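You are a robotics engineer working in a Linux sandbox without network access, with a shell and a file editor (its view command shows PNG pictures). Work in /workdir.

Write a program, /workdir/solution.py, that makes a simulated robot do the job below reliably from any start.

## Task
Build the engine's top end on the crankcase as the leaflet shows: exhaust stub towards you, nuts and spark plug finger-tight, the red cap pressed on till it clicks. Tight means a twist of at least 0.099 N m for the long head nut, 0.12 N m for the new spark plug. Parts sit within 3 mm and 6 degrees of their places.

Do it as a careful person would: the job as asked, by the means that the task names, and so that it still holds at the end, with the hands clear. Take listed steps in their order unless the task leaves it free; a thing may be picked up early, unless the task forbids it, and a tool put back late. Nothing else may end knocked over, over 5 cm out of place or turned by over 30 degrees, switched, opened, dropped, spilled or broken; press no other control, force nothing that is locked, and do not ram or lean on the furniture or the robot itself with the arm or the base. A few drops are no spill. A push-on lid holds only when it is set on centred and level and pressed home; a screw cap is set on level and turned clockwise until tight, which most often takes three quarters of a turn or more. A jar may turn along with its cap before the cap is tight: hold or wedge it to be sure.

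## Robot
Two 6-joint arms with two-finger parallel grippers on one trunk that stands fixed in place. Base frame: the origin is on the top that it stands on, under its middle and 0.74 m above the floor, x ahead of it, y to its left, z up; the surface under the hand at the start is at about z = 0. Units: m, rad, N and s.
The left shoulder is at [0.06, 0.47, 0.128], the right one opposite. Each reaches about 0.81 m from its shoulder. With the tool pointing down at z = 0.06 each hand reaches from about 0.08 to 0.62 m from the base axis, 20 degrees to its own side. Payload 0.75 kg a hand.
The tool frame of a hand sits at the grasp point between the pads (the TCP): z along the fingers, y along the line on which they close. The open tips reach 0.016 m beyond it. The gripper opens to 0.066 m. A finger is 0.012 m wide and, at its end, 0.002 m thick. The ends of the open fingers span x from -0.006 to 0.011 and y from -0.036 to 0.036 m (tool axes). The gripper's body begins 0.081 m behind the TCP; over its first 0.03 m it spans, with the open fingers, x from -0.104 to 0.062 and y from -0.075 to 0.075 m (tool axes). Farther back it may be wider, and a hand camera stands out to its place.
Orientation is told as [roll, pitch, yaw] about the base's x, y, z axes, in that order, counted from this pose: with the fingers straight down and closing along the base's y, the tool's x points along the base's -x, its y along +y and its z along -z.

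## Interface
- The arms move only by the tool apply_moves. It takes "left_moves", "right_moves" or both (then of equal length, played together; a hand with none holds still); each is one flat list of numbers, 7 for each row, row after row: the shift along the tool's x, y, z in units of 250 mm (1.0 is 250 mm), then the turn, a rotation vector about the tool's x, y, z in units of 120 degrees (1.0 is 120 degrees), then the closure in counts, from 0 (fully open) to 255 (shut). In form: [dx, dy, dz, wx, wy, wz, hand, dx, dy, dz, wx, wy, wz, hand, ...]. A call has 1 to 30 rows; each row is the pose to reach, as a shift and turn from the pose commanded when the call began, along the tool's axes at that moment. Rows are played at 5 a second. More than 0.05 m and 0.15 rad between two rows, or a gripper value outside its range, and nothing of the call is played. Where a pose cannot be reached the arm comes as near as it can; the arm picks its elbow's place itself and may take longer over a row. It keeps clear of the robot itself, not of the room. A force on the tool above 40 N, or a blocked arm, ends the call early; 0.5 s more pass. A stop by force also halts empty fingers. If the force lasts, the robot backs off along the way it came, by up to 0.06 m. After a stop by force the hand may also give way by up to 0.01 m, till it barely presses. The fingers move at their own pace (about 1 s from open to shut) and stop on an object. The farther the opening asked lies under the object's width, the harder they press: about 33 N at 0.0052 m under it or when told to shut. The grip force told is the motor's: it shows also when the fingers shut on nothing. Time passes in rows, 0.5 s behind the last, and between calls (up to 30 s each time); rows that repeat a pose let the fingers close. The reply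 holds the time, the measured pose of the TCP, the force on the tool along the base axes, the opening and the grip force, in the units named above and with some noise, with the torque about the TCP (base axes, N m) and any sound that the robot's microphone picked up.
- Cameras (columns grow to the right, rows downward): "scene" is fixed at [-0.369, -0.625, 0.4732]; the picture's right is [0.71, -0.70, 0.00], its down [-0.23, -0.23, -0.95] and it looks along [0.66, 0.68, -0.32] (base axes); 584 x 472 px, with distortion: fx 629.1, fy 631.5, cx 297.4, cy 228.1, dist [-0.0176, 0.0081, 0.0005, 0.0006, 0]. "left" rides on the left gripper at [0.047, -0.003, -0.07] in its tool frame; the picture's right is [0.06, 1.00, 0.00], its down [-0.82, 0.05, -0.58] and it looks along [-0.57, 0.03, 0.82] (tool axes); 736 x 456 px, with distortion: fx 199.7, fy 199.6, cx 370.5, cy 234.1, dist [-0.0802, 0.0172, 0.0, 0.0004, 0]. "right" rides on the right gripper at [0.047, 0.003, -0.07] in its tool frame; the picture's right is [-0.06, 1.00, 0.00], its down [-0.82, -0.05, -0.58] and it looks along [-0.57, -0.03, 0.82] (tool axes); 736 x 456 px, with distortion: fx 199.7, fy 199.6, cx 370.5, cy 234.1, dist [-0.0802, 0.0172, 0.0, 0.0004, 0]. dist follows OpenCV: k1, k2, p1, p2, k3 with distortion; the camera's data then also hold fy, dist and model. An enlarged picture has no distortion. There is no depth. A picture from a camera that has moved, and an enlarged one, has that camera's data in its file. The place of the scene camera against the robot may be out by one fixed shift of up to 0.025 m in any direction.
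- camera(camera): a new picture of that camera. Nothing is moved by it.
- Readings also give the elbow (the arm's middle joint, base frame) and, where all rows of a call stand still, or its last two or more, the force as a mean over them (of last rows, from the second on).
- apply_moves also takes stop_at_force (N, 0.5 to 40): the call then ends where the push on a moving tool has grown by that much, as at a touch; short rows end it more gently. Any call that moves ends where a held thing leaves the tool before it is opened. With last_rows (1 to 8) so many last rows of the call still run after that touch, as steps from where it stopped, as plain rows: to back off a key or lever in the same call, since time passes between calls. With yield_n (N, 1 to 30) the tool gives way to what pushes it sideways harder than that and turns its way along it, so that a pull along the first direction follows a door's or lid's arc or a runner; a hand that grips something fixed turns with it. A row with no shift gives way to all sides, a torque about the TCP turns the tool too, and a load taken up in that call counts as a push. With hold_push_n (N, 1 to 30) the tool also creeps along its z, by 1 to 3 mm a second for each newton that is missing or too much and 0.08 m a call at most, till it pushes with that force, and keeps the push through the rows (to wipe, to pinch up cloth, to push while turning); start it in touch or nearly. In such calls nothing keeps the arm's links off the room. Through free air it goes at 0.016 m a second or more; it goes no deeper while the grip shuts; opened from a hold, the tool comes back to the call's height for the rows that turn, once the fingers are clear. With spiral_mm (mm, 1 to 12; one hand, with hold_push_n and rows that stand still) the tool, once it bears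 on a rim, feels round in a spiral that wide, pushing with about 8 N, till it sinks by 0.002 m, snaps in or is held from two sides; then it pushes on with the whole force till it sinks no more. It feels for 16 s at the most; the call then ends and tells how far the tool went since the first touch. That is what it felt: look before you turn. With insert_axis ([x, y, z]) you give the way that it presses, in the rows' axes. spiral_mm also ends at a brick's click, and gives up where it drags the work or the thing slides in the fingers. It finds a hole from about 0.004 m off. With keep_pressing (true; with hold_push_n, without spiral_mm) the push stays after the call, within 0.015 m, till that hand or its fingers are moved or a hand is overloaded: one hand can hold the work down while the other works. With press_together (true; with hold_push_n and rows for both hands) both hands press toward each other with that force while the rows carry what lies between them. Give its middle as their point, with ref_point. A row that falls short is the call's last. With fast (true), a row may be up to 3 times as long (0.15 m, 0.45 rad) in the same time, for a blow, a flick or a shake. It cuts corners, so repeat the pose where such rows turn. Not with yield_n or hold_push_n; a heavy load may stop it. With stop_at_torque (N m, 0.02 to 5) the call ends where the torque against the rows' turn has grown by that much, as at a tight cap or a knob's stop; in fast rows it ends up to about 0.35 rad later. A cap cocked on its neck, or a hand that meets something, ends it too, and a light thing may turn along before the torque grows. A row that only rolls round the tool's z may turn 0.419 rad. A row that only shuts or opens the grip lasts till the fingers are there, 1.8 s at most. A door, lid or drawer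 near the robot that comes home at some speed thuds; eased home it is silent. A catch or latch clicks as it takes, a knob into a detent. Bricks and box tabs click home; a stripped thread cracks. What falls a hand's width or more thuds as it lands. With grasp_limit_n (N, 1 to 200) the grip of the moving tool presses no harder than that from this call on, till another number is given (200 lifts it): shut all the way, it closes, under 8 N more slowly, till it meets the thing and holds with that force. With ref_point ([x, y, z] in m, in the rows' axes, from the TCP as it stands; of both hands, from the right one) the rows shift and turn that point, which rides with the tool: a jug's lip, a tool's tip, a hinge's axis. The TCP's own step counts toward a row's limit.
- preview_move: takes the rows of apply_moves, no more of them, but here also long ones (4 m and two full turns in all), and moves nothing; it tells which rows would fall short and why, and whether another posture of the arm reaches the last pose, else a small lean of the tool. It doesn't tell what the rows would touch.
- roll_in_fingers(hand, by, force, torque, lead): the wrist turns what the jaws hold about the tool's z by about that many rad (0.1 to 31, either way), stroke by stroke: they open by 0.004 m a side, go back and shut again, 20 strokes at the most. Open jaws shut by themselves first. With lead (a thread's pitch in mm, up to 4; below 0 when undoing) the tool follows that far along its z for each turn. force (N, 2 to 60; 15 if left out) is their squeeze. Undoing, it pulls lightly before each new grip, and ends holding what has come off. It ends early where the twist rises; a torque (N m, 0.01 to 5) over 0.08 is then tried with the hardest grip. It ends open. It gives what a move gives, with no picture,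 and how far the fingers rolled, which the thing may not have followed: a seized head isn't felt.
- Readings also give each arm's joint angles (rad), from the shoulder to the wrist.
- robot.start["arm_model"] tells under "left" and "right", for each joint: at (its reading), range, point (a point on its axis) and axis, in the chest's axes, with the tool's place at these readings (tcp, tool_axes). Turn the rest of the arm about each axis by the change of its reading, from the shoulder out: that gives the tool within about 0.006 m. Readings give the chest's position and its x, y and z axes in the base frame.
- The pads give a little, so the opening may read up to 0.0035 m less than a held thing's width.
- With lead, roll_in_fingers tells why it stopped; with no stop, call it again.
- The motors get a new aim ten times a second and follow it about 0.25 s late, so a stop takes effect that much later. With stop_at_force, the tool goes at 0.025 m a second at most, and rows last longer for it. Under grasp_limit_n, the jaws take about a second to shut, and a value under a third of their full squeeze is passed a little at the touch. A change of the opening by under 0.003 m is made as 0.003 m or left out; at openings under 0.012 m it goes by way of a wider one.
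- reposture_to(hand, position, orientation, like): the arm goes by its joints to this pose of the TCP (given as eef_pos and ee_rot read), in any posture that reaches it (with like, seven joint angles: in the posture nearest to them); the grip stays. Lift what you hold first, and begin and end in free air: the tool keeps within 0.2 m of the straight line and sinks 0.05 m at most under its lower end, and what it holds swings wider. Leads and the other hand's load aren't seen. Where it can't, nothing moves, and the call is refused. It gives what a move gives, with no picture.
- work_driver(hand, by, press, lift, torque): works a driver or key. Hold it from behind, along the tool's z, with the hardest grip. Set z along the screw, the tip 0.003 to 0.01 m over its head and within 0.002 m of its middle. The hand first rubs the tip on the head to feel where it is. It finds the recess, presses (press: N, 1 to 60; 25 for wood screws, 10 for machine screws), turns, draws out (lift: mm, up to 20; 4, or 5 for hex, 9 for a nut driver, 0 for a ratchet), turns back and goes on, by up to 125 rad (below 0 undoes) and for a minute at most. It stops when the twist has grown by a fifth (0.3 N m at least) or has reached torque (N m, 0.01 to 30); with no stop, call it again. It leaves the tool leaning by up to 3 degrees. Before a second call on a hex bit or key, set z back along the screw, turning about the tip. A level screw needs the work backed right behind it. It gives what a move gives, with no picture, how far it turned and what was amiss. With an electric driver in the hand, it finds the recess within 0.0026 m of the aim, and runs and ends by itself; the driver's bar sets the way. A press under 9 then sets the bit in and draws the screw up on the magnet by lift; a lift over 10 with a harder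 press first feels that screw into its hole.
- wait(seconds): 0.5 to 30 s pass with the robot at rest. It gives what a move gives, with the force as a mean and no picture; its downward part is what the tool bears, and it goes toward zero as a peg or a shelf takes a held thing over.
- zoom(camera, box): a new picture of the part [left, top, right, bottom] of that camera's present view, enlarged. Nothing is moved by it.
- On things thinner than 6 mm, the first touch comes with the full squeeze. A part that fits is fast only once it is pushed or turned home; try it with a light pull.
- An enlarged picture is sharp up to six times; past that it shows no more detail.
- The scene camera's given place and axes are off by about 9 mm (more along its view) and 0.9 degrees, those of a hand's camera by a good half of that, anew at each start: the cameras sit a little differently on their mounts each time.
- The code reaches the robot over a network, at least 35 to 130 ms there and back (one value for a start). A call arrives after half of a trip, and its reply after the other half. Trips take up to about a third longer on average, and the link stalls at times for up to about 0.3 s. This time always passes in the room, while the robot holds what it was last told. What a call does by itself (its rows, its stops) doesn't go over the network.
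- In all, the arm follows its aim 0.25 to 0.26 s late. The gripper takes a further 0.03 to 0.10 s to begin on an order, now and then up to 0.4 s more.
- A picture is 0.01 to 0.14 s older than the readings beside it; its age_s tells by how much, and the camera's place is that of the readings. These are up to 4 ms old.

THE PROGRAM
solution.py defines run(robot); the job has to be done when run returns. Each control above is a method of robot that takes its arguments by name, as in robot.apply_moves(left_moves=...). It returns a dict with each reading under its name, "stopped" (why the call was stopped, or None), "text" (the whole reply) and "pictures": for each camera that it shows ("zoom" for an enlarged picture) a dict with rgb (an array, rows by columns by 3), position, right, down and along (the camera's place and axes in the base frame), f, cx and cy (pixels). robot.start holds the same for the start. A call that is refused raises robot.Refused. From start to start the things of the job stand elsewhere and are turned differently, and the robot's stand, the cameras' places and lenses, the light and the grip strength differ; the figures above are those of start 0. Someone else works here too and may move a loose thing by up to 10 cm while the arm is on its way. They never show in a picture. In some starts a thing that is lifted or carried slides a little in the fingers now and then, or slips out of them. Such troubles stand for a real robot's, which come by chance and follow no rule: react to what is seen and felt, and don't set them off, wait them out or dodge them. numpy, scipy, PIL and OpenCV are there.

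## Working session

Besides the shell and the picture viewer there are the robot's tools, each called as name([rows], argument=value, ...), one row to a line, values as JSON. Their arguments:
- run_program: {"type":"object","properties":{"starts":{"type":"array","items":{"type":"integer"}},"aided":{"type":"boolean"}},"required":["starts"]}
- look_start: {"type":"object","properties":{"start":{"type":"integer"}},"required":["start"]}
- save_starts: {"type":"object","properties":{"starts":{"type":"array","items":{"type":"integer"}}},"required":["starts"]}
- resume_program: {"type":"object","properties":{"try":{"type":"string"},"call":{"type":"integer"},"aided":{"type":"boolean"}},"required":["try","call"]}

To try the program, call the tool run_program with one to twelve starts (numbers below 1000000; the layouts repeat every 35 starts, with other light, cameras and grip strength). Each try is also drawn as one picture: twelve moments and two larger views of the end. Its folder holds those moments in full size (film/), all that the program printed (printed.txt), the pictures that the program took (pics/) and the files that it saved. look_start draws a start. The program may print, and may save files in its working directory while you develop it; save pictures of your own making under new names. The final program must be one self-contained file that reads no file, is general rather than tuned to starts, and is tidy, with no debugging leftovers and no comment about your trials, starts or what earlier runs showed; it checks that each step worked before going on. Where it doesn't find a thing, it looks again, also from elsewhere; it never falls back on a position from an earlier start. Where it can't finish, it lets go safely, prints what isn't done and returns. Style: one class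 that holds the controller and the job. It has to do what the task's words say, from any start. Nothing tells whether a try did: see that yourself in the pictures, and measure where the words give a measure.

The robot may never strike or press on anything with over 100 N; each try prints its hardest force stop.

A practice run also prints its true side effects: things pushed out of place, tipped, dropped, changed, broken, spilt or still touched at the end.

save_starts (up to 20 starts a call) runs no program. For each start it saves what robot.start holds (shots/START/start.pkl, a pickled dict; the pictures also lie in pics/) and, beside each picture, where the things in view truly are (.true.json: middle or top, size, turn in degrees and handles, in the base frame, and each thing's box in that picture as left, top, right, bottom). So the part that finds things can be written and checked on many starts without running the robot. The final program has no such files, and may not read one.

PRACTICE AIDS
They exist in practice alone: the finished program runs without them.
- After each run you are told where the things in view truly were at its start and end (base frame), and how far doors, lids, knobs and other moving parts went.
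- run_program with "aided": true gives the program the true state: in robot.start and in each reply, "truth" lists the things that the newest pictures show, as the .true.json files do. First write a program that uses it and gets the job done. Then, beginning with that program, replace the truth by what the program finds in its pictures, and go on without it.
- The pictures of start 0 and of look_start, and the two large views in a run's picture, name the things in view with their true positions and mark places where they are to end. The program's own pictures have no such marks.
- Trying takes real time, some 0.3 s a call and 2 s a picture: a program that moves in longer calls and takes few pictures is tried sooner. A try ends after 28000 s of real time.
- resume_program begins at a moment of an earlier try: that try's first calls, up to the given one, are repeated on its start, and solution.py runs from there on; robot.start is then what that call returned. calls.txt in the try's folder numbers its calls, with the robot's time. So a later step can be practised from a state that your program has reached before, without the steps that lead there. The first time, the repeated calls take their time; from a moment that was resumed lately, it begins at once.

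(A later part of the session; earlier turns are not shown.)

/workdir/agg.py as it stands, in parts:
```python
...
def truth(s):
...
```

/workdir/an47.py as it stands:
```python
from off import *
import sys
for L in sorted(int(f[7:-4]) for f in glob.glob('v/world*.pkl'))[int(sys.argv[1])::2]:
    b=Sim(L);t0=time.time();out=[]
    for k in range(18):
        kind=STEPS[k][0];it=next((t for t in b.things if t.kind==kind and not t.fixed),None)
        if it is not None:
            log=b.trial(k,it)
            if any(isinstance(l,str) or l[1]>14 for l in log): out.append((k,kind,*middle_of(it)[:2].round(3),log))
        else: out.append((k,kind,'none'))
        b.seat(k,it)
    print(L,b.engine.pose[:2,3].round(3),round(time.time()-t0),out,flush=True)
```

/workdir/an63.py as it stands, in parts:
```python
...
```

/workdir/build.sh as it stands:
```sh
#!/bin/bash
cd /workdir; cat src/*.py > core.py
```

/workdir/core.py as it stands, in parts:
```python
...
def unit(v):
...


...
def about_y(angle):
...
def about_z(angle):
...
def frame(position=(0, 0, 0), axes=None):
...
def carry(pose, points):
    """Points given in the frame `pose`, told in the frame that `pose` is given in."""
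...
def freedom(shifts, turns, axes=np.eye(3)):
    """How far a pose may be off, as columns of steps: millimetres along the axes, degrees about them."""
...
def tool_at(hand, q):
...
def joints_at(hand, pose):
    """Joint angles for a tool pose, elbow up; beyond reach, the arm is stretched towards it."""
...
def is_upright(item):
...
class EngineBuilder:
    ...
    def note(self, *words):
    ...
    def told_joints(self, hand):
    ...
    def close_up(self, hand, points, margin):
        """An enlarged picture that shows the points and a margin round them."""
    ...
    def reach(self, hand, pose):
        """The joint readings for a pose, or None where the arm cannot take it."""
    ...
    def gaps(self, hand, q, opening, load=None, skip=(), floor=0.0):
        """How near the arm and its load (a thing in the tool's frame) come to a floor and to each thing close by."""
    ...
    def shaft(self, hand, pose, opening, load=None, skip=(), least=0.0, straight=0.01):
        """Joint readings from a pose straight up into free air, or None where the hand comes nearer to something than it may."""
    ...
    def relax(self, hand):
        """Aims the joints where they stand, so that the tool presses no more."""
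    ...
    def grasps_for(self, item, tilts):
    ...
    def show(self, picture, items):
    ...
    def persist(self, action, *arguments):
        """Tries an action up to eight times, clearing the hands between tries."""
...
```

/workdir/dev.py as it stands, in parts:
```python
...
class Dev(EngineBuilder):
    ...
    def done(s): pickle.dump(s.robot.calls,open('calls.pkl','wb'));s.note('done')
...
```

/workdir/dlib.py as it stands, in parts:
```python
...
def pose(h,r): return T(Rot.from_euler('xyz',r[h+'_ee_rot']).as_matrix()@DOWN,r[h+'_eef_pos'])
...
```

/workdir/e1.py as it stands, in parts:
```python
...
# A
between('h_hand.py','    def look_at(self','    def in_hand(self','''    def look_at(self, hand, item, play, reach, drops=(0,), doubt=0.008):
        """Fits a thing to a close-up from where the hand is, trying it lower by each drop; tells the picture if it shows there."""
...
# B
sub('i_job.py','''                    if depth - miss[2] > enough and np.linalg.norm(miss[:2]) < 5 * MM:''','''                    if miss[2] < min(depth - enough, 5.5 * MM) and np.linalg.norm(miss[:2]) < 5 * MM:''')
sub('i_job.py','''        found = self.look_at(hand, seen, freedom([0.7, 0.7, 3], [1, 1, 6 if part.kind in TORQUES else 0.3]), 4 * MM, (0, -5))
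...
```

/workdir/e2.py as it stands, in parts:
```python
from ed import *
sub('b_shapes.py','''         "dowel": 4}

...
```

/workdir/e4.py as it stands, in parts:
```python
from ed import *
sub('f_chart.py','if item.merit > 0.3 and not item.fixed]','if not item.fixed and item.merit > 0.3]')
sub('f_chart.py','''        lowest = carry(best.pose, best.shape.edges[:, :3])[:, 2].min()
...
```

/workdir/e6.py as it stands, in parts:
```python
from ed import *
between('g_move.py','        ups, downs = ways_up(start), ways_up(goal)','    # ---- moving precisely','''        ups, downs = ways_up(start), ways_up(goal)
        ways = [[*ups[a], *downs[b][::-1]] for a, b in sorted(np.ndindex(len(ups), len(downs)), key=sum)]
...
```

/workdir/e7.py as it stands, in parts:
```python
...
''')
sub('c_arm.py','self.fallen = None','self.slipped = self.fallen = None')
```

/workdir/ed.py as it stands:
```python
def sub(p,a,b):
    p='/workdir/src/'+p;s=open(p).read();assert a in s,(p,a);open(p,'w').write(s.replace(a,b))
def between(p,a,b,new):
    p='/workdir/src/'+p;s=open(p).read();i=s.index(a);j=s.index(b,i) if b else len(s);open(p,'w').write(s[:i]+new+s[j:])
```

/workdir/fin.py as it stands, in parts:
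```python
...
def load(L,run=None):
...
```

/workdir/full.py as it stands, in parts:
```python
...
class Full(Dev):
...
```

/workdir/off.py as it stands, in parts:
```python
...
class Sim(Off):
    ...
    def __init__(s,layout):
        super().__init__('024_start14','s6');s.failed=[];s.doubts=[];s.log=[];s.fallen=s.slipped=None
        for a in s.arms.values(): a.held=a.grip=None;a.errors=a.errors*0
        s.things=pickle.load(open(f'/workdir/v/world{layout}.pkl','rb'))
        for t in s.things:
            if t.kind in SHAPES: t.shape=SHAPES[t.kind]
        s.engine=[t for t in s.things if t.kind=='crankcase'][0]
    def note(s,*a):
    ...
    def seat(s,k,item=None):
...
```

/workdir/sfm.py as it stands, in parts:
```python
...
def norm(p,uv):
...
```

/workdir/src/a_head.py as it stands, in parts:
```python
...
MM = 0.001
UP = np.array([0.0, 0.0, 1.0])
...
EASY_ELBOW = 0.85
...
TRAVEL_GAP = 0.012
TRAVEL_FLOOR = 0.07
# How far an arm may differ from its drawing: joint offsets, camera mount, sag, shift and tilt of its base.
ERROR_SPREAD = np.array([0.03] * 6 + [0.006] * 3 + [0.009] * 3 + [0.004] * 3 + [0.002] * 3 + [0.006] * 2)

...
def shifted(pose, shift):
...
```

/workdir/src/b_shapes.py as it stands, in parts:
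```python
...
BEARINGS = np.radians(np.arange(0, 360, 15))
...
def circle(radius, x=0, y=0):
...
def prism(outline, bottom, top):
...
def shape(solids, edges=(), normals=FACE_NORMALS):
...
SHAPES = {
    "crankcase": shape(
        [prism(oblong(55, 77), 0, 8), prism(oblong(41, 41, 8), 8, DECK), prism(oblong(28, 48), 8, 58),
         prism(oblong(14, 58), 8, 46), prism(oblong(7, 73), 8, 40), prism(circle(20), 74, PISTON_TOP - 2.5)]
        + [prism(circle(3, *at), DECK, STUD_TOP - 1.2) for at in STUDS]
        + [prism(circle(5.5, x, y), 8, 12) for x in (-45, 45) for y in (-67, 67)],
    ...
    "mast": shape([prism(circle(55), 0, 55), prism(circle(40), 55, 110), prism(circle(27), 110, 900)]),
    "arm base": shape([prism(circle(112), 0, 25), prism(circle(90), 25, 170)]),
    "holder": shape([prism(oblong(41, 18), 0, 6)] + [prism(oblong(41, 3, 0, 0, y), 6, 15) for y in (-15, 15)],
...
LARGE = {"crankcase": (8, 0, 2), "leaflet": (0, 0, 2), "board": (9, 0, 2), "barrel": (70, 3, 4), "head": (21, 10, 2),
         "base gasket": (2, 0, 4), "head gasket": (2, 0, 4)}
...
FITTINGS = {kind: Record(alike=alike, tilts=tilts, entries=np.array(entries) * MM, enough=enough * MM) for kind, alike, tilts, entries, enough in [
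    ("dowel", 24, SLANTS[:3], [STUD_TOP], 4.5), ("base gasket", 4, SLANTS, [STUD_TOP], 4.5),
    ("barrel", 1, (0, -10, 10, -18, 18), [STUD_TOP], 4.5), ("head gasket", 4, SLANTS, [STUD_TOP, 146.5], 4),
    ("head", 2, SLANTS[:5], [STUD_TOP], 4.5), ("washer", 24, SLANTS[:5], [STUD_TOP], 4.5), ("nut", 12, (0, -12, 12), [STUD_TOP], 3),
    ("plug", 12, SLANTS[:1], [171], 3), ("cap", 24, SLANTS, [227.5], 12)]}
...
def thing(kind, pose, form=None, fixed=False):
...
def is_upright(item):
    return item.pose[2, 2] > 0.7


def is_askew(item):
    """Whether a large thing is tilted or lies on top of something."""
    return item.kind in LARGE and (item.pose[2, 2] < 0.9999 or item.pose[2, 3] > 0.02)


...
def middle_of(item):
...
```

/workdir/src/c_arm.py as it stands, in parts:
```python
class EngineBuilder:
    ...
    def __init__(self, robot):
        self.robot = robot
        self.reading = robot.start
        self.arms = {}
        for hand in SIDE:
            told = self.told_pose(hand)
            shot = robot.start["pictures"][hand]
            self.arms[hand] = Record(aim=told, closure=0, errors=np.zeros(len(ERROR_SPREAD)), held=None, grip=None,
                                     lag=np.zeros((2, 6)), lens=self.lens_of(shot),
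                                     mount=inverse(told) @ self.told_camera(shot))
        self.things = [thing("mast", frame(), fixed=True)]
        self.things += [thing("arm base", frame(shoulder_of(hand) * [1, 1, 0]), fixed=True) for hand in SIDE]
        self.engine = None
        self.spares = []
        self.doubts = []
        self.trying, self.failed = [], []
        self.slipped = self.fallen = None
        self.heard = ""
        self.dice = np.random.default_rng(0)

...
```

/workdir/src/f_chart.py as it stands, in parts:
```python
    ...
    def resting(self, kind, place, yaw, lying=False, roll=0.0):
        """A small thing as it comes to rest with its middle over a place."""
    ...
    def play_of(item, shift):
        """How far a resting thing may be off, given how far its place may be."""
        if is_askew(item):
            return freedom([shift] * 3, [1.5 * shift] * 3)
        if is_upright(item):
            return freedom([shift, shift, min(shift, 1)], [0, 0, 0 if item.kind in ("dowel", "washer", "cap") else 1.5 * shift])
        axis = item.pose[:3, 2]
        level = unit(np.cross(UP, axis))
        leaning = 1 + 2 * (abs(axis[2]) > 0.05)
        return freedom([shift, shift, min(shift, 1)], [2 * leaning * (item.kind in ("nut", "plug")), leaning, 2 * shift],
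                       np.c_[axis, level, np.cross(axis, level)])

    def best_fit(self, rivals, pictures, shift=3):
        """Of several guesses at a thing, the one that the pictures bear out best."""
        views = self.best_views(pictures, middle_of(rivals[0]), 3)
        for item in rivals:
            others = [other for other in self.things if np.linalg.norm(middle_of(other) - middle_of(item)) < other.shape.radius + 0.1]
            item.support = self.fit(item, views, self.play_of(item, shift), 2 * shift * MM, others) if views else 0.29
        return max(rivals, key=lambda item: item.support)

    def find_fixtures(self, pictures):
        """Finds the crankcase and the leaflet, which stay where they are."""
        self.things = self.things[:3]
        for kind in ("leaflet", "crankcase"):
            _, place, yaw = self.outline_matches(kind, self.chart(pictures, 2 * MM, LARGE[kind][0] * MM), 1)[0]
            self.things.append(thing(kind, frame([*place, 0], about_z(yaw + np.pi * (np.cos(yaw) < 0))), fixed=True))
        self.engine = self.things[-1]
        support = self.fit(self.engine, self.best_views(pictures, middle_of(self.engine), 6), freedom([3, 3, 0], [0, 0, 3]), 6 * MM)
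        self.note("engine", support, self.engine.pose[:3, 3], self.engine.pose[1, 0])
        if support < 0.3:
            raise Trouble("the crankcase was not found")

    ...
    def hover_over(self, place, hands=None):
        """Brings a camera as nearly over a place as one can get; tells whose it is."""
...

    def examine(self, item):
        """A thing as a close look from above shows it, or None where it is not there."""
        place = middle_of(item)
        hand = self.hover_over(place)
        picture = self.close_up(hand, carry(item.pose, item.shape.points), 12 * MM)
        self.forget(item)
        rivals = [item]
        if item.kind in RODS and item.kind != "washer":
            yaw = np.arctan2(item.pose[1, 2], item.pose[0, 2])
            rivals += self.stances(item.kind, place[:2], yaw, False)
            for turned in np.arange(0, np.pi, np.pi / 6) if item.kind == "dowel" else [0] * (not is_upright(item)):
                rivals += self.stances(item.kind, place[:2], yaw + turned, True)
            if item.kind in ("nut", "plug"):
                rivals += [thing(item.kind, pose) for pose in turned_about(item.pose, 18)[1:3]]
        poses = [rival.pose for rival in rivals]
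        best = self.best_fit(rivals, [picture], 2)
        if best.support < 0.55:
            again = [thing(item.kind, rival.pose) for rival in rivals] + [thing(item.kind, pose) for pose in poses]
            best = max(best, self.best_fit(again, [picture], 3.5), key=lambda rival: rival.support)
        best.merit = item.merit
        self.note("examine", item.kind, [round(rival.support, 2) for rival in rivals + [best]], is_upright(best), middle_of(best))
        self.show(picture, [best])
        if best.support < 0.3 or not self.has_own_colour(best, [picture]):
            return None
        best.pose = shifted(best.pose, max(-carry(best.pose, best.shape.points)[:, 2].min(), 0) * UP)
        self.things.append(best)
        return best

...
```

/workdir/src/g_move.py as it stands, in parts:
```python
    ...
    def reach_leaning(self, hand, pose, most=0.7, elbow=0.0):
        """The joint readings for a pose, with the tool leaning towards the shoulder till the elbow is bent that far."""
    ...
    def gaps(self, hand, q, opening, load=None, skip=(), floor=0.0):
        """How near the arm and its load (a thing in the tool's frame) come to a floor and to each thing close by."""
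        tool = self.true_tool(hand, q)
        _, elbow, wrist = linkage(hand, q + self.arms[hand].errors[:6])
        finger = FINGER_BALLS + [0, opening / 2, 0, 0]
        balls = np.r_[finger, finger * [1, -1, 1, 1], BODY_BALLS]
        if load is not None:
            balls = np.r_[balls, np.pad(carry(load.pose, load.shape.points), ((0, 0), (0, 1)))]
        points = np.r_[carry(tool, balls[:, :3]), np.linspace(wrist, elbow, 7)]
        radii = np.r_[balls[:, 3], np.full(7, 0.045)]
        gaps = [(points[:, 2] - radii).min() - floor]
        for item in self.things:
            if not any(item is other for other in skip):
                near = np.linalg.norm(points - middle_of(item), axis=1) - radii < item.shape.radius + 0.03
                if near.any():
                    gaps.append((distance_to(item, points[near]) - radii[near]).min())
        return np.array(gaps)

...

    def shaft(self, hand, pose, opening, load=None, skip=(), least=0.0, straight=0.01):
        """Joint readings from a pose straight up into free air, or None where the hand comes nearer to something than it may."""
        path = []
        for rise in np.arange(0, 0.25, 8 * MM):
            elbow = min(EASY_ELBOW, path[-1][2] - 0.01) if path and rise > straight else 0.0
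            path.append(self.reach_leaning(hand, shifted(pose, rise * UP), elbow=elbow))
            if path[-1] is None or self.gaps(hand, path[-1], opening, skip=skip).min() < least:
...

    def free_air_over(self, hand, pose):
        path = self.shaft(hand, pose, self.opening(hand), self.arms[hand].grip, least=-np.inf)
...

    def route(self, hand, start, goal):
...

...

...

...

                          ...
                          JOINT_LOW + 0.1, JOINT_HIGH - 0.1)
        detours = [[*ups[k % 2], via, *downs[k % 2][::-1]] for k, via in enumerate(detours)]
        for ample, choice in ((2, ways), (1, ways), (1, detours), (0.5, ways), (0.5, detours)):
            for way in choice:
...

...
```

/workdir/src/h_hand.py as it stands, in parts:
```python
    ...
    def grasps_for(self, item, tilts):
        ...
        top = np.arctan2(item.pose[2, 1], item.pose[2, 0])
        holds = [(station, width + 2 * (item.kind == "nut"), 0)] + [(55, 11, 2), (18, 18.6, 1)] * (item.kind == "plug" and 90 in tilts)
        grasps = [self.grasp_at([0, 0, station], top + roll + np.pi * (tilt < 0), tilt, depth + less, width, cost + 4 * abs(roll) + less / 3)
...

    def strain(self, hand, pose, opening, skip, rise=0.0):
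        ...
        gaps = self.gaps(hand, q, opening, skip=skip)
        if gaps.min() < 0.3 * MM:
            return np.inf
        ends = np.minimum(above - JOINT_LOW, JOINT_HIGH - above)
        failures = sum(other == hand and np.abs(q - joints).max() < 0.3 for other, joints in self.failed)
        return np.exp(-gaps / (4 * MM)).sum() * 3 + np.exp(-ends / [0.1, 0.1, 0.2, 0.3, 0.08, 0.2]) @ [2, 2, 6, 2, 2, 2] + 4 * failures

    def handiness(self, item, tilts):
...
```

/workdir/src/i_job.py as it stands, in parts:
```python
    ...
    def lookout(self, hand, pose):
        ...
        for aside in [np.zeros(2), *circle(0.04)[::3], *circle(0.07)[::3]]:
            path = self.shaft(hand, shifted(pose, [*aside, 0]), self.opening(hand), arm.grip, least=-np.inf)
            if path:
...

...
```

```bash
cd /workdir; cat > e5.py <<'EOF'
from ed import *
sub('b_shapes.py','shape([prism(circle(112), 0, 25), prism(circle(90), 25, 170)])','shape([prism(circle(114), 0, 150), prism(circle(95), 150, 185)])')
# C: the wall
sub('c_arm.py','''        self.engine = None
''','''        self.engine = None
        self.wall = np.inf
''')
sub('f_chart.py','''        self.engine = self.things[-1]
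''','''        leaflet, self.engine = self.things[-2:]
        self.wall = carry(leaflet.pose, leaflet.shape.points)[:, 0].max() - 0.02
''')
sub('g_move.py','''come to a floor and to each thing close by."""''','''come to a floor, the wall and each thing close by."""''')
sub('g_move.py','''        gaps = [(points[:, 2] - radii).min() - floor]
''','''        gaps = [(points[:, 2] - radii).min() - floor, self.wall - (points[:, 0] + radii).max()]
''')
sub('g_move.py','''        detours = [[*ups[k % 2], via, *downs[k % 2][::-1]] for k, via in enumerate(detours)]
''','''        ends = np.array([tool_at(hand, q)[:3, 3] for q in (start, goal)])
        detours = sorted(detours, key=lambda via: np.linalg.norm(ends - tool_at(hand, via)[:3, 3], axis=1).sum())[:110]
        detours = [[*ups[k % 2], via, *downs[k % 2][::-1]] for k, via in enumerate(detours)]
''')
sub('../off.py',"        s.engine=[t","        s.wall=[carry(t.pose,t.shape.points)[:,0].max()-.02 for t in s.things if t.kind=='leaflet'][0]\n        s.engine=[t")
EOF
PYTHONPATH=. python e5.py; ./build.sh; cat > an75.py <<'EOF'
from off import *
for L in range(35):
    b=Sim(L);lf=[t for t in b.things if t.kind=='leaflet'][0]
    print(L,round(b.wall,3),lf.pose[:2,3].round(2),round(np.degrees(np.arctan2(lf.pose[1,0],lf.pose[0,0])),1),round(max(middle_of(t)[0] for t in b.things if t.kind in FITTINGS),3),end=' | ')
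EOF
python an75.py; (python an47.py 0 > v/p0.txt 2>&1 & python an47.py 1 > v/p1.txt 2>&1; wait); cat v/p0.txt v/p1.txt | grep -v '\[\]$' | cut -c1-400
```

```text
0 0.699 [0.62 0.  ] 0.0 0.505 | 1 0.646 [0.57 0.19] -0.2 0.575 | 2 0.698 [ 0.62 -0.  ] -0.2 0.467 | 3 0.669 [0.59 0.12] 0.0 0.554 | 4 0.691 [0.61 0.1 ] 0.0 0.538 | 5 0.711 [0.63 0.02] -2.2 0.54 | 6 0.707 [0.63 0.05] 0.0 0.581 | 7 0.651 [0.57 0.  ] -1.2 0.44 | 8 0.663 [0.58 0.08] -1.2 0.518 | 9 0.685 [0.61 0.01] 0.0 0.502 | 10 0.699 [0.62 0.07] 1.0 0.467 | 11 0.693 [0.6  0.03] -3.2 0.449 | 12 0.643 [ 0.57 -0.01] 0.0 0.467 | 13 0.705 [ 0.62 -0.02] -3.2 0.454 | 14 0.647 [ 0.56 -0.02] -3.2 0.414 | 15 0.697 [ 0.62 -0.01] 0.0 0.483 | 16 0.713 [0.64 0.1 ] 0.0 0.462 | 17 0.685 [0.61 0.07] 0.0 0.483 | 18 0.688 [0.6  0.17] 3.0 0.484 | 19 0.692 [0.61 0.03] -0.2 0.559 | 20 0.706 [0.6  0.07] 6.9 0.512 | 21 0.638 [0.54 0.06] 5.9 0.43 | 22 0.655 [0.58 0.06] 0.0 0.443 | 23 0.689 [0.61 0.11] 0.0 0.595 | 24 0.707 [ 0.63 -0.04] 0.0 0.481 | 25 0.657 [0.58 0.12] -1.2 0.447 | 26 0.707 [0.63 0.23] 0.0 0.519 | 27 0.703 [0.62 0.06] 1.0 0.486 | 28 0.658 [0.57 0.05] 3.0 0.477 | 29 0.707 [0.62 0.1 ] 4.0 0.526 | 30 0.689 [0.61 0.04] 0.0 0.511 | 31 0.697 [0.61 0.03] 4.0 0.47 | 32 0.661 [0.58 0.06] 1.0 0.463 | 33 0.647 [0.57 0.04] 0.0 0.394 | 34 0.706 [ 0.63 -0.06] -0.2 0.571 | 
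Still running in the background as job /tmp/bash_jobs.1000/5bede925e1d5 (pid 11437).
```

```bash
cd /workdir; grep -n "STEP 16" runs/031_start43/log.txt; awk '/STEP 16/,/STEP 17/' runs/031_start43/log.txt | grep -E "examine|plan|closed|TROUBLE|look plug" | cut -c1-190 | head -40
```

```text
805:[1450 p330] ==== STEP 16 plug
[1453 p331] examine plug [0.45, 0.16, 0.2, 0.51, 0.22, 0.45, 0.44] False [ 0.2265 -0.0793  0.0119]
[1453 p331] plan plug right 5.7 96 [ 1.51  0.42  1.9  -0.83  1.05 -1.48] [ 0.67  0.66  1.47  1.16  0.95 -1.88]
[1453 p331] plan plug left 3.73 36 [-0.94  0.95  0.66 -0.04  1.53 -0.93] [-1.16  0.46  1.03 -0.04  1.67  0.94]
[1453 p331] plan plug left 6.25 120 [-1.52  0.83  1.11  0.67  1.21  1.03] [-1.96  0.27  2.2   1.05  1.18 -2.39]
[1453 p331] plan plug left 1.76 24 [-1.45  0.16  2.03 -0.04  0.95  1.7 ] [-1.16  0.46  1.03 -0.04  1.67  0.94]
[1453 p331] plan plug right 5.78 96 [ 1.51  0.42  1.9  -0.83  1.05 -1.48] [ 0.82  0.68  1.45  1.24  0.62 -1.7 ]
[1453 p331] plan plug left 1.91 24 [-0.87  0.71  1.12 -0.04  1.32 -0.6 ] [-1.16  0.46  1.03 -0.04  1.67  0.94]
[1453 p331] plan plug right 5.82 96 [ 1.51  0.42  1.9  -0.83  1.05 -1.48] [ 1.01  0.4   1.98  0.92  1.33 -2.39]
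[1453 p331] plan plug left 2.87 36 [-1.49  0.89  0.77 -0.04  1.48 -0.44] [-1.16  0.46  1.03 -0.04  1.67  0.94]
[1453 p331] plan plug left 6.05 120 [-1.52  0.83  1.11  0.67  1.21  1.03] [-0.37  0.54  1.7  -1.03  1.33  2.24]
[1453 p331] plan plug left 1.72 24 [-0.76  0.42  1.62 -0.05  1.1   0.03] [-1.16  0.46  1.03 -0.04  1.67  0.94]
[1456 p332] look plug [0.59] [-0.   0.2  0.7 -7.2  0.2  3.1]
[1458 p333] look plug [0.57] [-0.9  0.1  0.4 -9.4 -4.7 -0.8]
[1461 p334] look plug [0.58] [ 0.7 -0.6 -0.2 -9.4 -3.  -1.8]
[1462 p334] closed 0.0099 [-0.2  0.9  1.  -7.2  3.1 -9.1]
[1465 p335] look plug [0.46, 0.43, 0.42, 0.29] [ -0.2  -0.2  -0.1 -14.6   8.5   3.4]
[1474 p336] examine plug [0.57, 0.55, 0.56, 0.57, 0.56] True [0.4017 0.0634 0.0341]
[1474 p336] plan plug left 1.9 24 [-0.86  0.71  1.13 -0.04  1.32 -0.94] [-1.16  0.46  1.03 -0.04  1.67  0.94]
[1477 p337] look plug [0.46] [ -0.5  -0.2   0.1   0.    0.  -18. ]
[1479 p338] look plug [0.45] [ 1.   0.9 -0.2  0.   0.   3.4]
[1488 p339] look plug [0.54] [-0.2 -0.1  0.2  0.   0.   0.1]
[1489 p339] closed 0.0224 [-0.2 -0.4  0.3  6.7 -1.5  0.6]
[1492 p340] look plug [0.63, 0.36, 0.53, 0.4] [ -0.5  -1.6  -0.4 -15.7   2.3   4. ]
[1499 p342] look plug [0.59, 0.38, 0.52, 0.4] [ 0.  -0.1 -0.  -3.4 -0.1  1.7]
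```

```bash
cd /workdir; cat v/p0.txt v/p1.txt | grep -v '\[\]$' | cut -c1-500; grep -h -B12 "missed the plug\|plug slipped" runs/031_start*/log.txt | grep -E "examine|closed|TROUBLE|look plug" | cut -c1-160|tail -24;  grep -l "missed the plug\|plug slipped" runs/031_start*/log.txt
```

```text
8 [0.25  0.022] 50 [(3, 'barrel', 0.335, 0.212, ['clear plug [ 0.185 -0.01 ]', ('r', 4.6), ('l', 0.7)])]
10 [0.292 0.019] 48 [(3, 'barrel', 0.415, 0.154, ['clear nut [0.361 0.02 ]', ('l', 10.6), ('l', 1.2)])]
16 [0.299 0.068] 52 [(17, 'cap', 0.253, -0.025, ['FAIL no arm gets at the cap'])]
22 [0.247 0.016] 37 [(3, 'barrel', 0.376, 0.051, ['clear nut [0.157 0.046]', ('l', 5.4), ('l', 1.1)])]
26 [0.295 0.172] 38 [(3, 'barrel', 0.418, 0.346, ['clear dowel [0.222 0.187]', ('l', 6.2), ('l', 0.4)])]
28 [0.245 0.021] 42 [(12, 'nut', 0.159, 0.013, ['FAIL no arm gets at the nut']), (17, 'cap', 0.228, -0.07, ['FAIL no arm gets at the cap'])]
30 [0.293 0.018] 42 [(15, 'nut', 0.145, 0.139, ['FAIL no arm gets at the nut'])]
34 [ 0.291 -0.031] 35 [(3, 'barrel', 0.403, 0.131, ['clear plug [0.369 0.035]', ('l', 8.0), ('l', 1.9)])]
1 [0.298 0.071] 33 [(15, 'nut', 0.575, -0.104, ['FAIL no arm gets at the nut'])]
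7 [0.237 0.022] 41 [(3, 'barrel', 0.323, 0.196, ['clear nut [ 0.135 -0.005]', ('r', 6.8), 'clear nut [0.176 0.135]', ('l', 7.5), ('l', 0.7)]), (13, 'nut', 0.311, -0.271, ['FAIL no arm gets at the nut'])]
9 [ 0.293 -0.026] 49 [(3, 'barrel', 0.437, -0.032, ['clear nut [ 0.223 -0.007]', ('r', 9.3), ('r', 1.6)])]
21 [0.243 0.02 ] 52 [(3, 'barrel', 0.334, 0.159, ['clear nut [ 0.092 -0.007]', ('l', 5.8), ('l', 0.7)])]
25 [0.245 0.116] 31 [(14, 'nut', 0.437, -0.062, ['FAIL no arm gets at the nut'])]
27 [0.296 0.069] 57 [(3, 'barrel', 0.432, 0.227, ['clear dowel [0.248 0.057]', ('l', 5.1), ('l', 0.5)])]
[249 p78] examine plug [0.49, 0.2, 0.18, 0.48, 0.21, 0.48, 0.48] False [ 0.185  -0.0104  0.0142]
[252 p79] look plug [0.52] [ -0.7   0.6   0.8   6.4 -29.7   0.1]
[254 p80] look plug [0.58] [ -0.7   0.2   0.4  25.5 -16.6   6.6]
[258 p81] look plug [0.56] [ 0.1  0.3  0.3 43.  -7.9  5.9]
[259 p81] closed 0.0221 [  0.5  -0.1  -0.8  42.2 -18.2   8.3]
[260 p81] TROUBLE the fingers missed the plug
[267 p82] examine plug [0.54, 0.2, 0.19, 0.51, 0.16, 0.53, 0.51] False [ 0.1838 -0.0114  0.0157]
[272 p83] look plug [0.61] [ -0.3   0.9   0.5   5.  -31.4  -0. ]
[274 p84] look plug [0.6] [ 0.6  0.4 -0.5 12.3  2.3  1.2]
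[279 p85] look plug [0.62] [ 0.2 -0.  -0.6 -1.7 -1.3 -2.5]
[280 p85] closed 0.0179 [-0.  -0.8  0.9  8.6 -2.1  3.6]
[283 p85] TROUBLE the plug slipped out of the fingers
runs/031_start43/log.txt
```

```bash
cd /workdir; cat > an55.py <<'EOF'
from off import *
import sys
cases=[(16,17,'cap',.253,-.025),(28,12,'nut',.159,.013),(28,17,'cap',.228,-.07),(30,15,'nut',.145,.139),(1,15,'nut',.575,-.104),(7,13,'nut',.311,-.271),(25,14,'nut',.437,-.062)]
for L,k,kind,x,y in cases:
  for upto in (k,2):
    b=Sim(L);it=min((t for t in b.things if t.kind==kind),key=lambda t:np.linalg.norm(middle_of(t)[:2]-[x,y]))
    for j in range(upto): b.seat(j,next((t for t in b.things if t.kind==STEPS[j][0] and not t.fixed and t is not it),None))
    R=[]
    for h in SIDE:
        for g in b.grasps_for(it,SLANTS if is_upright(it) else SLANTS_LYING):
            T=it.pose@g.pose;q=b.reach(h,T) if T[2,2]<-.5 else None
            if q is None: continue
            keep=b.things;G=[]
            for o in keep:
                if o is it: continue
                b.things=[o];gg=b.gaps(h,q,g.opening);G.append((gg[2] if len(gg)>2 else 1,o.kind))
            b.things=keep;G+=[(gg[0],'floor'),(gg[1],'wall')];G.sort();R.append((round(G[0][0]*1e3,1),G[0][1],round(G[1][0]*1e3,1),G[1][1],G[0][0]>.0003 and bool(b.shaft(h,T,g.opening,skip=[it]))))
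    R.sort(reverse=True);print(L,kind,upto,round(it.merit,2),middle_of(it).round(4),it.pose[:3,2].round(2),len(R),sum(r[0]>.3 for r in R),sum(r[4] for r in R),R[:2])
EOF
python an55.py; python - <<'EOF'
import agg,numpy as np
for L,x,y in [(16,.253,-.025),(28,.228,-.07),(30,.145,.139),(1,.575,-.104),(7,.311,-.271),(25,.437,-.062)]:
    t=min(agg.truth(L),key=lambda t:np.hypot(t['centre'][0]-x,t['centre'][1]-y));print(L,t)
EOF
```

```text
16 cap 17 0.94 [ 0.2531 -0.0254  0.0093] [ 0.93  0.36 -0.  ] 189 0 0 [(-0.1, 'crankcase', 2.5, 'floor', False), (-0.7, 'board', 0.1, 'floor', False)]
16 cap 2 0.94 [ 0.2531 -0.0254  0.0093] [ 0.93  0.36 -0.  ] 189 0 0 [(-0.1, 'crankcase', 2.5, 'floor', False), (-0.7, 'board', 0.1, 'floor', False)]
28 nut 12 0.99 [0.1589 0.0131 0.0067] [-0.01  1.   -0.  ] 158 0 0 [(0.1, 'crankcase', 0.7, 'floor', False), (-0.1, 'crankcase', 0.7, 'floor', False)]
28 nut 2 0.99 [0.1589 0.0131 0.0067] [-0.01  1.   -0.  ] 158 0 0 [(0.1, 'crankcase', 1.4, 'floor', False), (0.1, 'crankcase', 1.4, 'floor', False)]
28 cap 17 0.8 [ 0.2284 -0.07    0.0154] [ 0.4   0.91 -0.09] 143 10 10 [(4.6, 'board', 5.7, 'floor', True), (3.0, 'floor', 3.1, 'board', True)]
28 cap 2 0.8 [ 0.2284 -0.07    0.0154] [ 0.4   0.91 -0.09] 143 20 16 [(4.8, 'crankcase', 6.0, 'washer', True), (4.8, 'crankcase', 5.8, 'floor', True)]
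30 nut 15 0.86 [0.1453 0.1394 0.0041] [ 0.95  0.32 -0.  ] 142 0 0 [(0.0, 'floor', 45.6, 'barrel', False), (0.0, 'floor', 43.2, 'barrel', False)]
30 nut 2 0.86 [0.1453 0.1394 0.0041] [ 0.95  0.32 -0.  ] 142 0 0 [(-0.0, 'floor', 33.4, 'head', False), (0.0, 'floor', 22.3, 'head', False)]
1 nut 15 0.66 [ 0.575  -0.104   0.0065] [1. 0. 0.] 40 0 0 [(-1.8, 'leaflet', 0.5, 'floor', False), (-1.8, 'leaflet', -0.6, 'floor', False)]
1 nut 2 0.66 [ 0.575  -0.104   0.0065] [1. 0. 0.] 40 0 0 [(-1.8, 'leaflet', 0.5, 'floor', False), (-1.8, 'leaflet', -0.6, 'floor', False)]
7 nut 13 0.84 [ 0.3108 -0.2707  0.0068] [0.95 0.26 0.15] 88 0 0 [(-0.1, 'floor', 1.2, 'board', False), (-0.1, 'floor', 0.3, 'board', False)]
7 nut 2 0.84 [ 0.3108 -0.2707  0.0068] [0.95 0.26 0.15] 88 0 0 [(-0.1, 'floor', 1.2, 'board', False), (-0.1, 'floor', 0.3, 'board', False)]
25 nut 14 0.9 [ 0.4368 -0.0616  0.0041] [ 0.92  0.38 -0.  ] 88 0 0 [(0.1, 'floor', 17.0, 'cap', False), (0.1, 'floor', 9.3, 'leaflet', False)]
25 nut 2 0.9 [ 0.4368 -0.0616  0.0041] [ 0.92  0.38 -0.  ] 88 0 0 [(0.1, 'floor', 17.0, 'cap', False), (0.1, 'floor', 9.3, 'leaflet', False)]
16 {'name': 'thick washer', 'centre': [0.308, -0.062, 0.021], 'size': [0.016, 0.016, 0.003], 'yaw': -90.0, 'tilt': 0, 'foot_top_z': [0.019, 0.022], 'box': [363, 149, 373, 160]}
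28 {'name': 'thick washer', 'centre': [0.258, -0.112, 0.021], 'size': [0.016, 0.016, 0.003], 'yaw': -90.0, 'tilt': 0, 'foot_top_z': [0.019, 0.022], 'box': [375, 122, 386, 133]}
30 {'name': 'long head nut', 'centre': [0.147, 0.14, 0.007], 'size': [0.013, 0.015, 0.024], 'yaw': 104.0, 'tilt': 90, 'foot_top_z': [0.0, 0.013], 'box': [581, -22, 610, 22]}
1 {'name': 'long head nut', 'centre': [0.571, -0.106, 0.007], 'size': [0.013, 0.015, 0.024], 'yaw': -101.0, 'tilt': 90, 'foot_top_z': [0.0, 0.013]}
7 {'name': 'long head nut', 'centre': [0.318, -0.274, 0.007], 'size': [0.013, 0.015, 0.024], 'yaw': -77.0, 'tilt': 90, 'foot_top_z': [-0.003, 0.016], 'box': [278, 162, 291, 177]}
25 {'name': 'long head nut', 'centre': [0.438, -0.057, 0.007], 'size': [0.013, 0.015, 0.024], 'yaw': -73.0, 'tilt': 90, 'foot_top_z': [0.0, 0.013], 'box': [572, 183, 581, 196]}
```

```bash
cd /workdir; cat > e6.py <<'EOF'
from ed import *
sub('f_chart.py','''        best.pose = shifted(best.pose, max(-carry(best.pose, best.shape.points)[:, 2].min(), 0) * UP)
''','')
sub('f_chart.py','''others) if views else 0.29
''','''others) if views else 0.29
            item.pose = shifted(item.pose, max(-carry(item.pose, item.shape.points)[:, 2].min(), 0) * UP)
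''')
sub('h_hand.py','(18, 18.6, 1)','(18, 20.5, 1)')
sub('h_hand.py','''        if gaps.min() < 0.3 * MM:
            return np.inf
''','''        if gaps.min() < -BRUSH:
            return np.inf
''')
sub('h_hand.py','''        return np.exp(-gaps / (4 * MM)).sum() * 3 + np.exp(-ends / [0.1, 0.1, 0.2, 0.3, 0.08, 0.2]) @ [2, 2, 6, 2, 2, 2] + 4 * failures
''','''        tightness = np.exp(-gaps / (4 * MM)).sum() * 3 + (gaps.min() < 0.3 * MM) * (8 - 4 * gaps.min() / MM)
        return tightness + np.exp(-ends / [0.1, 0.1, 0.2, 0.3, 0.08, 0.2]) @ [2, 2, 6, 2, 2, 2] + 4 * failures
''')
sub('a_head.py','''TRAVEL_FLOOR = 0.07
''','''TRAVEL_FLOOR = 0.07
BRUSH = 0.002
''')
between('g_move.py','    def shaft(','    def free_air_over(','''    def shaft(self, hand, pose, opening, load=None, skip=(), strict=True):
        """Joint readings from a pose straight up into free air, or None; if strict, also where the hand would run into something."""
        path, least = [], 0.0
        for rise in np.arange(0, 0.25, 8 * MM):
            elbow = min(EASY_ELBOW, path[-1][2] - 0.01) if rise > 0.01 else 0.0
            path.append(self.reach_leaning(hand, shifted(pose, rise * UP), elbow=elbow))
            if path[-1] is None:
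                return None
            if strict:
                gap = self.gaps(hand, path[-1], opening, skip=skip).min()
                least = least if rise else min(gap - 0.3 * MM, 0)
                if gap < max(least, -BRUSH):
                    return None
            if self.gaps(hand, path[-1], opening, load, floor=TRAVEL_FLOOR).min() > TRAVEL_GAP + 2 * MM:
                return path
        return None

''')
sub('g_move.py','least=-np.inf','strict=False')
sub('i_job.py','least=-np.inf','strict=False')
EOF
PYTHONPATH=. python e6.py; ./build.sh; grep -n "straight=\|least=" src/*.py; cat tr.py; for s in 15 32 43; do python - <<EOF
import pickle
C=pickle.load(open('runs/031_start$s/calls.pkl','rb'));S={}
for c in C:
    for t in c['reply'].get('truth') or []:
        if 'washer' in t['name'] and t['centre'][2]<.15 and c['n']>900: S[tuple(t['centre'])]=(c['n'],t['tilt'])
print($s,sorted(S.items(),key=lambda x:x[1])[-4:], pickle.load(open('runs/031_start$s/state_ready.pkl','rb'))['engine'].pose[:2,3])
EOF
done
```

```text
"""tr.py RUN word c0 c1 : truth of things whose name has word, over calls (only changes)"""
import pickle,sys,numpy as np
run,word,c0,c1=sys.argv[1],sys.argv[2],int(sys.argv[3]),int(sys.argv[4]);last=[]
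for c in pickle.load(open(f'/workdir/runs/{run}/calls.pkl','rb')):
    if c0<=c['n']<=c1:
        T=[(*t['centre'],*[t[k] for k in t if k.startswith('t') and np.isscalar(t[k])]) for t in c['reply'].get('truth',[]) if word in t['name']]
        new=[t for t in T if t not in last];last+=new
        if new: print(c['n'],c['name'],c['reply'].get('t'),new)
15 [((0.347, -0.069, 0.01), (1509, 0))] [ 0.2920758  -0.03220208]
32 [((0.243, -0.089, 0.006), (1505, 42))] [0.24964039 0.0185524 ]
43 [((0.305, 0.003, 0.006), (1613, 136))] [0.2499311 0.0222758]
```

```bash
cd /workdir; cat > e7.py <<'EOF'
from ed import *
sub('b_shapes.py','''    return item.pose[2, 2] > 0.7
''','''    return item.pose[2, 2] > 0.7 or item.kind == "washer"
''')
sub('b_shapes.py','''    """Whether a large thing is tilted or lies on top of something."""
''','''    """Whether a washer leans, or a large thing is tilted or lies on top of something."""
    if item.kind == "washer":
        return item.pose[2, 2] < 0.99
''')
sub('f_chart.py','''        best.merit = item.merit
        self.note("examine"''','''        if item.kind == "washer" and best.support < 0.55:
            best = self.leaning_washer(place, picture)
        best.merit = item.merit
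        self.note("examine"''')
sub('f_chart.py','''    def examine(self, item):''','''    def leaning_washer(self, place, picture):
        """The washer at a place, flat or leaning, that best fits a picture and a second one from aside."""
        form = SHAPES["washer"]
        hand = self.hover_over(place[:2] + 0.08 * unit(place[:2] - self.engine.pose[:2, 3]))
        pictures = [picture, self.close_up(hand, place, 20 * MM)]
        rivals = [self.resting("washer", place[:2], 0)]
        rivals += [thing("washer", frame([*place[:2], height * MM], about_z(azimuth) @ about_y(tilt)) @ frame(-form.middle))
                   for tilt, height in ((0.35, 4), (0.75, 6.5), (0.75, 14.5), (1.1, 8)) for azimuth in BEARINGS[::3]]
        self.best_fit(rivals, pictures, 4)
        best = self.best_fit(sorted(rivals, key=lambda rival: -rival.support)[:5], pictures, 2)
        self.note("leaning", [round(rival.support, 2) for rival in rivals], best.pose[:3, 2].round(2))
        self.show(pictures[1], [best])
        return best

    def examine(self, item):''')
sub('f_chart.py','''        if is_askew(item):
            return freedom([shift] * 3, [1.5 * shift] * 3)''','''        if is_askew(item):
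            return freedom([shift] * 3, [(1.5 if item.kind in LARGE else 3) * shift] * 3)''')
EOF
PYTHONPATH=. python e7.py; ./build.sh; grep -E "STEP 1[0-2]|CHECKPOINT t1[0-5]" runs/031_start{32,43,15}/log.txt; sed -n 1,60p drop.py; python an63.py 031 | grep -i washer | cut -c1-300
```

```text
runs/031_start32/log.txt:[531 p143] CHECKPOINT t10 call 531
runs/031_start32/log.txt:[562 p152] CHECKPOINT t11 call 562
runs/031_start32/log.txt:[596 p162] CHECKPOINT t12 call 596
runs/031_start32/log.txt:[635 p172] ==== STEP 10 washer
runs/031_start32/log.txt:[635 p172] CHECKPOINT t13 call 635
runs/031_start32/log.txt:[686 p182] ==== STEP 11 washer
runs/031_start32/log.txt:[686 p182] CHECKPOINT t14 call 686
runs/031_start32/log.txt:[725 p192] ==== STEP 12 nut
runs/031_start32/log.txt:[725 p192] CHECKPOINT t15 call 725
runs/031_start43/log.txt:[574 p166] CHECKPOINT t10 call 574
runs/031_start43/log.txt:[608 p175] CHECKPOINT t11 call 608
runs/031_start43/log.txt:[640 p184] CHECKPOINT t12 call 640
runs/031_start43/log.txt:[672 p194] CHECKPOINT t13 call 672
runs/031_start43/log.txt:[717 p204] ==== STEP 10 washer
runs/031_start43/log.txt:[717 p204] CHECKPOINT t14 call 717
runs/031_start43/log.txt:[774 p215] ==== STEP 11 washer
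runs/031_start43/log.txt:[774 p215] CHECKPOINT t15 call 774
runs/031_start43/log.txt:[803 p225] ==== STEP 12 nut
runs/031_start15/log.txt:[513 p135] CHECKPOINT t10 call 513
runs/031_start15/log.txt:[550 p145] CHECKPOINT t11 call 550
runs/031_start15/log.txt:[574 p149] CHECKPOINT t12 call 574
runs/031_start15/log.txt:[578 p151] ==== STEP 10 washer
runs/031_start15/log.txt:[578 p151] CHECKPOINT t13 call 578
runs/031_start15/log.txt:[620 p161] ==== STEP 11 washer
runs/031_start15/log.txt:[620 p161] CHECKPOINT t14 call 620
runs/031_start15/log.txt:[649 p171] ==== STEP 12 nut
runs/031_start15/log.txt:[649 p171] CHECKPOINT t15 call 649
from dev import *
def experiment(robot):
    S=int(os.getcwd().split('start')[-1]);b=Dev(robot);rng=np.random.default_rng(S);t0=time.time()
    kind,plan=PLANS[S]
    try:
        b.get_ready();b.checkpoint('ready')
        k=[s[0] for s in STEPS].index(kind);f=FITTINGS[kind];h=.15
        goals=turned_about(b.engine.pose@frame([0,0,h]),f.alike);step=Record(kind=kind,seat=np.array(STEPS[k][1])*MM,clear=0,part=None)
        for n,where in enumerate(plan+['end']):
            def get():
                if b.slipped is not None: b.fallen,b.slipped=b.slipped,None;b.checkpoint(f'fall{n}');b.take_stock()
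                return b.fetch(kind,goals,f.tilts,.027)
            b.note('==== STEP',n,where)
            for a in range(4):
                try:
                    if a or n: b.recover()
                    hand,_=get();break
                except Trouble as e: b.note('TROUBLE',e);b.failed+=b.trying
            else: print('gave up at',n);break
            arm=b.arms[hand];b.failed=[];b.look_in_hand(hand);b.note('GOT',n,a)
            if where=='end' or time.time()-t0>LIMIT: b.put_back(hand);break
            if where=='flat': arm.origin=None;b.put_back(hand);continue
            board=[t for t in b.things if t.kind=='board'][0];a=rng.uniform(0,6.28)
            try:
                for _ in range(20):
                    a=rng.uniform(0,6.28)
                    place={'bench':b.free_spots(arm.held)[0]+rng.uniform(-.02,.02,2),'engine':b.engine.pose[:2,3]+rng.uniform(.012,.04)*np.array([np.cos(a),np.sin(a)]),
                       'side':b.engine.pose[:2,3]+[.08*np.cos(a),.1*np.sin(a)],'board':carry(board.pose,[rng.uniform(-.08,.08),-np.sign(board.pose[1,1])*-.07,0])[:2]}[where]
                    c,T=min(((b.strain(hand,T,.02,b.things,.01),T) for T in [frame([*place,.185 if where!='bench' else .13],about_z(y+a))@inverse(arm.grip.pose) for y in BEARINGS[::3]]),key=lambda o:o[0])
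                    if c<12: break
                b.travel(hand,b.free_air_over(hand,T)[-1]);b.set_opening(hand,arm.width+.012);b.set_opening(hand,0);b.note('DROPPED',where,b.in_hand(hand).pose[:3,3],b.heard)
            except Trouble as e: b.note('TROUBLE',e)
            b.robot.wait(seconds=1);r=b.robot.camera(camera='scene');b.note('TRUTH',[t for t in r.get('truth',[]) if kind.split()[-1] in t['name']])
    except Exception: b.note(traceback.format_exc());print('CRASH')
    b.robot.camera(camera='scene');b.done()
LIMIT=5000
PLANS={54:('base gasket',['flat','flat','board','side','bench']),56:('barrel',['bench','bench','board','side','engine']),59:('head',['bench','bench','board','side','engine'])}
('washer', np.True_) 32 [(0.18, '28', '150'), (0.19, '13', '176'), (0.25, '13', '186'), (0.6, '43', '195'), (0.62, '43', '205'), (0.63, '30', '158'), (0.63, '43', '185')]
```

```bash
cd /workdir; cat > res.py <<'EOF'
from full import *
def resume(robot,state,order,check=()):
    """order: step indices to do; check: steps whose part is believed to be on"""
    b=Full(robot,state);b.wall=[carry(t.pose,t.shape.points)[:,0].max()-.02 for t in b.things if t.kind=='leaflet'][0]
    b.note('resumed',[(h,(b.told_joints(h)-joints_at(h,b.arms[h].aim)).round(3)) for h in SIDE])
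    try:
        for h in SIDE: b.relax(h)
        for k in order:
            kind,seat,clear=STEPS[k];step=Record(kind=kind,seat=np.array(seat)*MM,clear=clear*MM,part=None)
            if k in check: step.part=min((t for t in b.things if t.fixed and t.kind==kind),key=lambda t:np.linalg.norm(t.pose[:3,3]-carry(b.engine.pose,step.seat)))
            b.note('==== STEP',k,kind);b.persist(b.do_step,step)
    except Exception: b.note(traceback.format_exc());print('CRASH')
    b.robot.camera(camera='scene');b.note('END t',b.reading['t']);b.done()
EOF
cat > solution.py <<'EOF'
import sys
sys.path.insert(0, '/workdir')
from res import resume
def run(robot):
    resume(robot, '/workdir/runs/031_start32/state_t15.pkl', [11, 12], [11])
EOF
```

```text
(no output)
```

resume_program(try="031_start32", call=725, aided=true)

```text
start 32: the program ran to its end; ended at 1663 s after 452 calls; force stops 6, the hardest at 40 N; side effects: none; picture: runs/032_start32/film.png
truly, at the start (base frame, m): grey base gasket middle [0.232, 0.366, 0.016], turned -75.0 degrees; copper head gasket middle [0.361, 0.27, 0.016], turned -94.0 degrees; black cylinder barrel middle [0.377, 0.033, 0.035], turned 110.0 degrees; finned cylinder head middle [0.113, 0.193, 0.015], turned 19.0 degrees; hollow dowel middle [0.436, -0.103, 0.007], turned 121.0 degrees; thick washer middle [0.258, -0.112, 0.021], turned -90.0 degrees; hollow dowel middle [0.436, -0.05, 0.007], turned 55.0 degrees; thick washer middle [0.258, -0.156, 0.021], turned -90.0 degrees; hollow dowel middle [0.155, -0.142, 0.007], turned -34.0 degrees; thick washer middle [0.258, -0.2, 0.021], turned -90.0 degrees; hollow dowel middle [0.336, -0.049, 0.007], turned -60.0 degrees; thick washer middle [0.258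, -0.244, 0.021], turned -90.0 degrees; long head nut middle [0.461, -0.256, 0.007], turned 102.0 degrees; long head nut middle [0.076, -0.062, 0.007], turned 16.0 degrees; long head nut middle [0.196, 0.113, 0.007], turned 95.0 degrees; long head nut middle [0.133, -0.317, 0.007], turned -87.0 degrees
truly, at the end (base frame, m): grey base gasket middle [0.245, 0.02, 0.069], turned 0.0 degrees; copper head gasket middle [0.245, 0.02, 0.14], turned 0.0 degrees; black cylinder barrel middle [0.23, 0.02, 0.105], turned -90.0 degrees; finned cylinder head middle [0.244, 0.02, 0.156], turned -90.0 degrees; hollow dowel middle [0.273, -0.008, 0.139], turned -68.0 degrees; thick washer middle [0.243, -0.089, 0.006], turned -46.0 degrees; hollow dowel middle [0.217, 0.048, 0.068], turned 9.0 degrees; thick washer middle [0.273, 0.048, 0.161], turned 0.0 degrees; thick washer middle [0.217, 0.048, 0.161], turned -23.0 degrees; thick washer middle [0.273, -0.008, 0.161], turned 22.0 degrees; long head nut middle [0.461, -0.256, 0.007], turned 102.0 degrees; long head nut middle [0.076, -0.062, 0.007], turned 16.0 degrees; long head nut middle [0.196, 0.113, 0.007], turned 95.0 degrees; long head nut middle [0.133, -0.317, 0.007], turned -87.0 degrees; new spark plug middle [0.304, -0.213, 0.019], turned 54.0 degrees; red plug cap middle [0.137, 0.04, 0.01], turned 39.0 degrees
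CRASH
```

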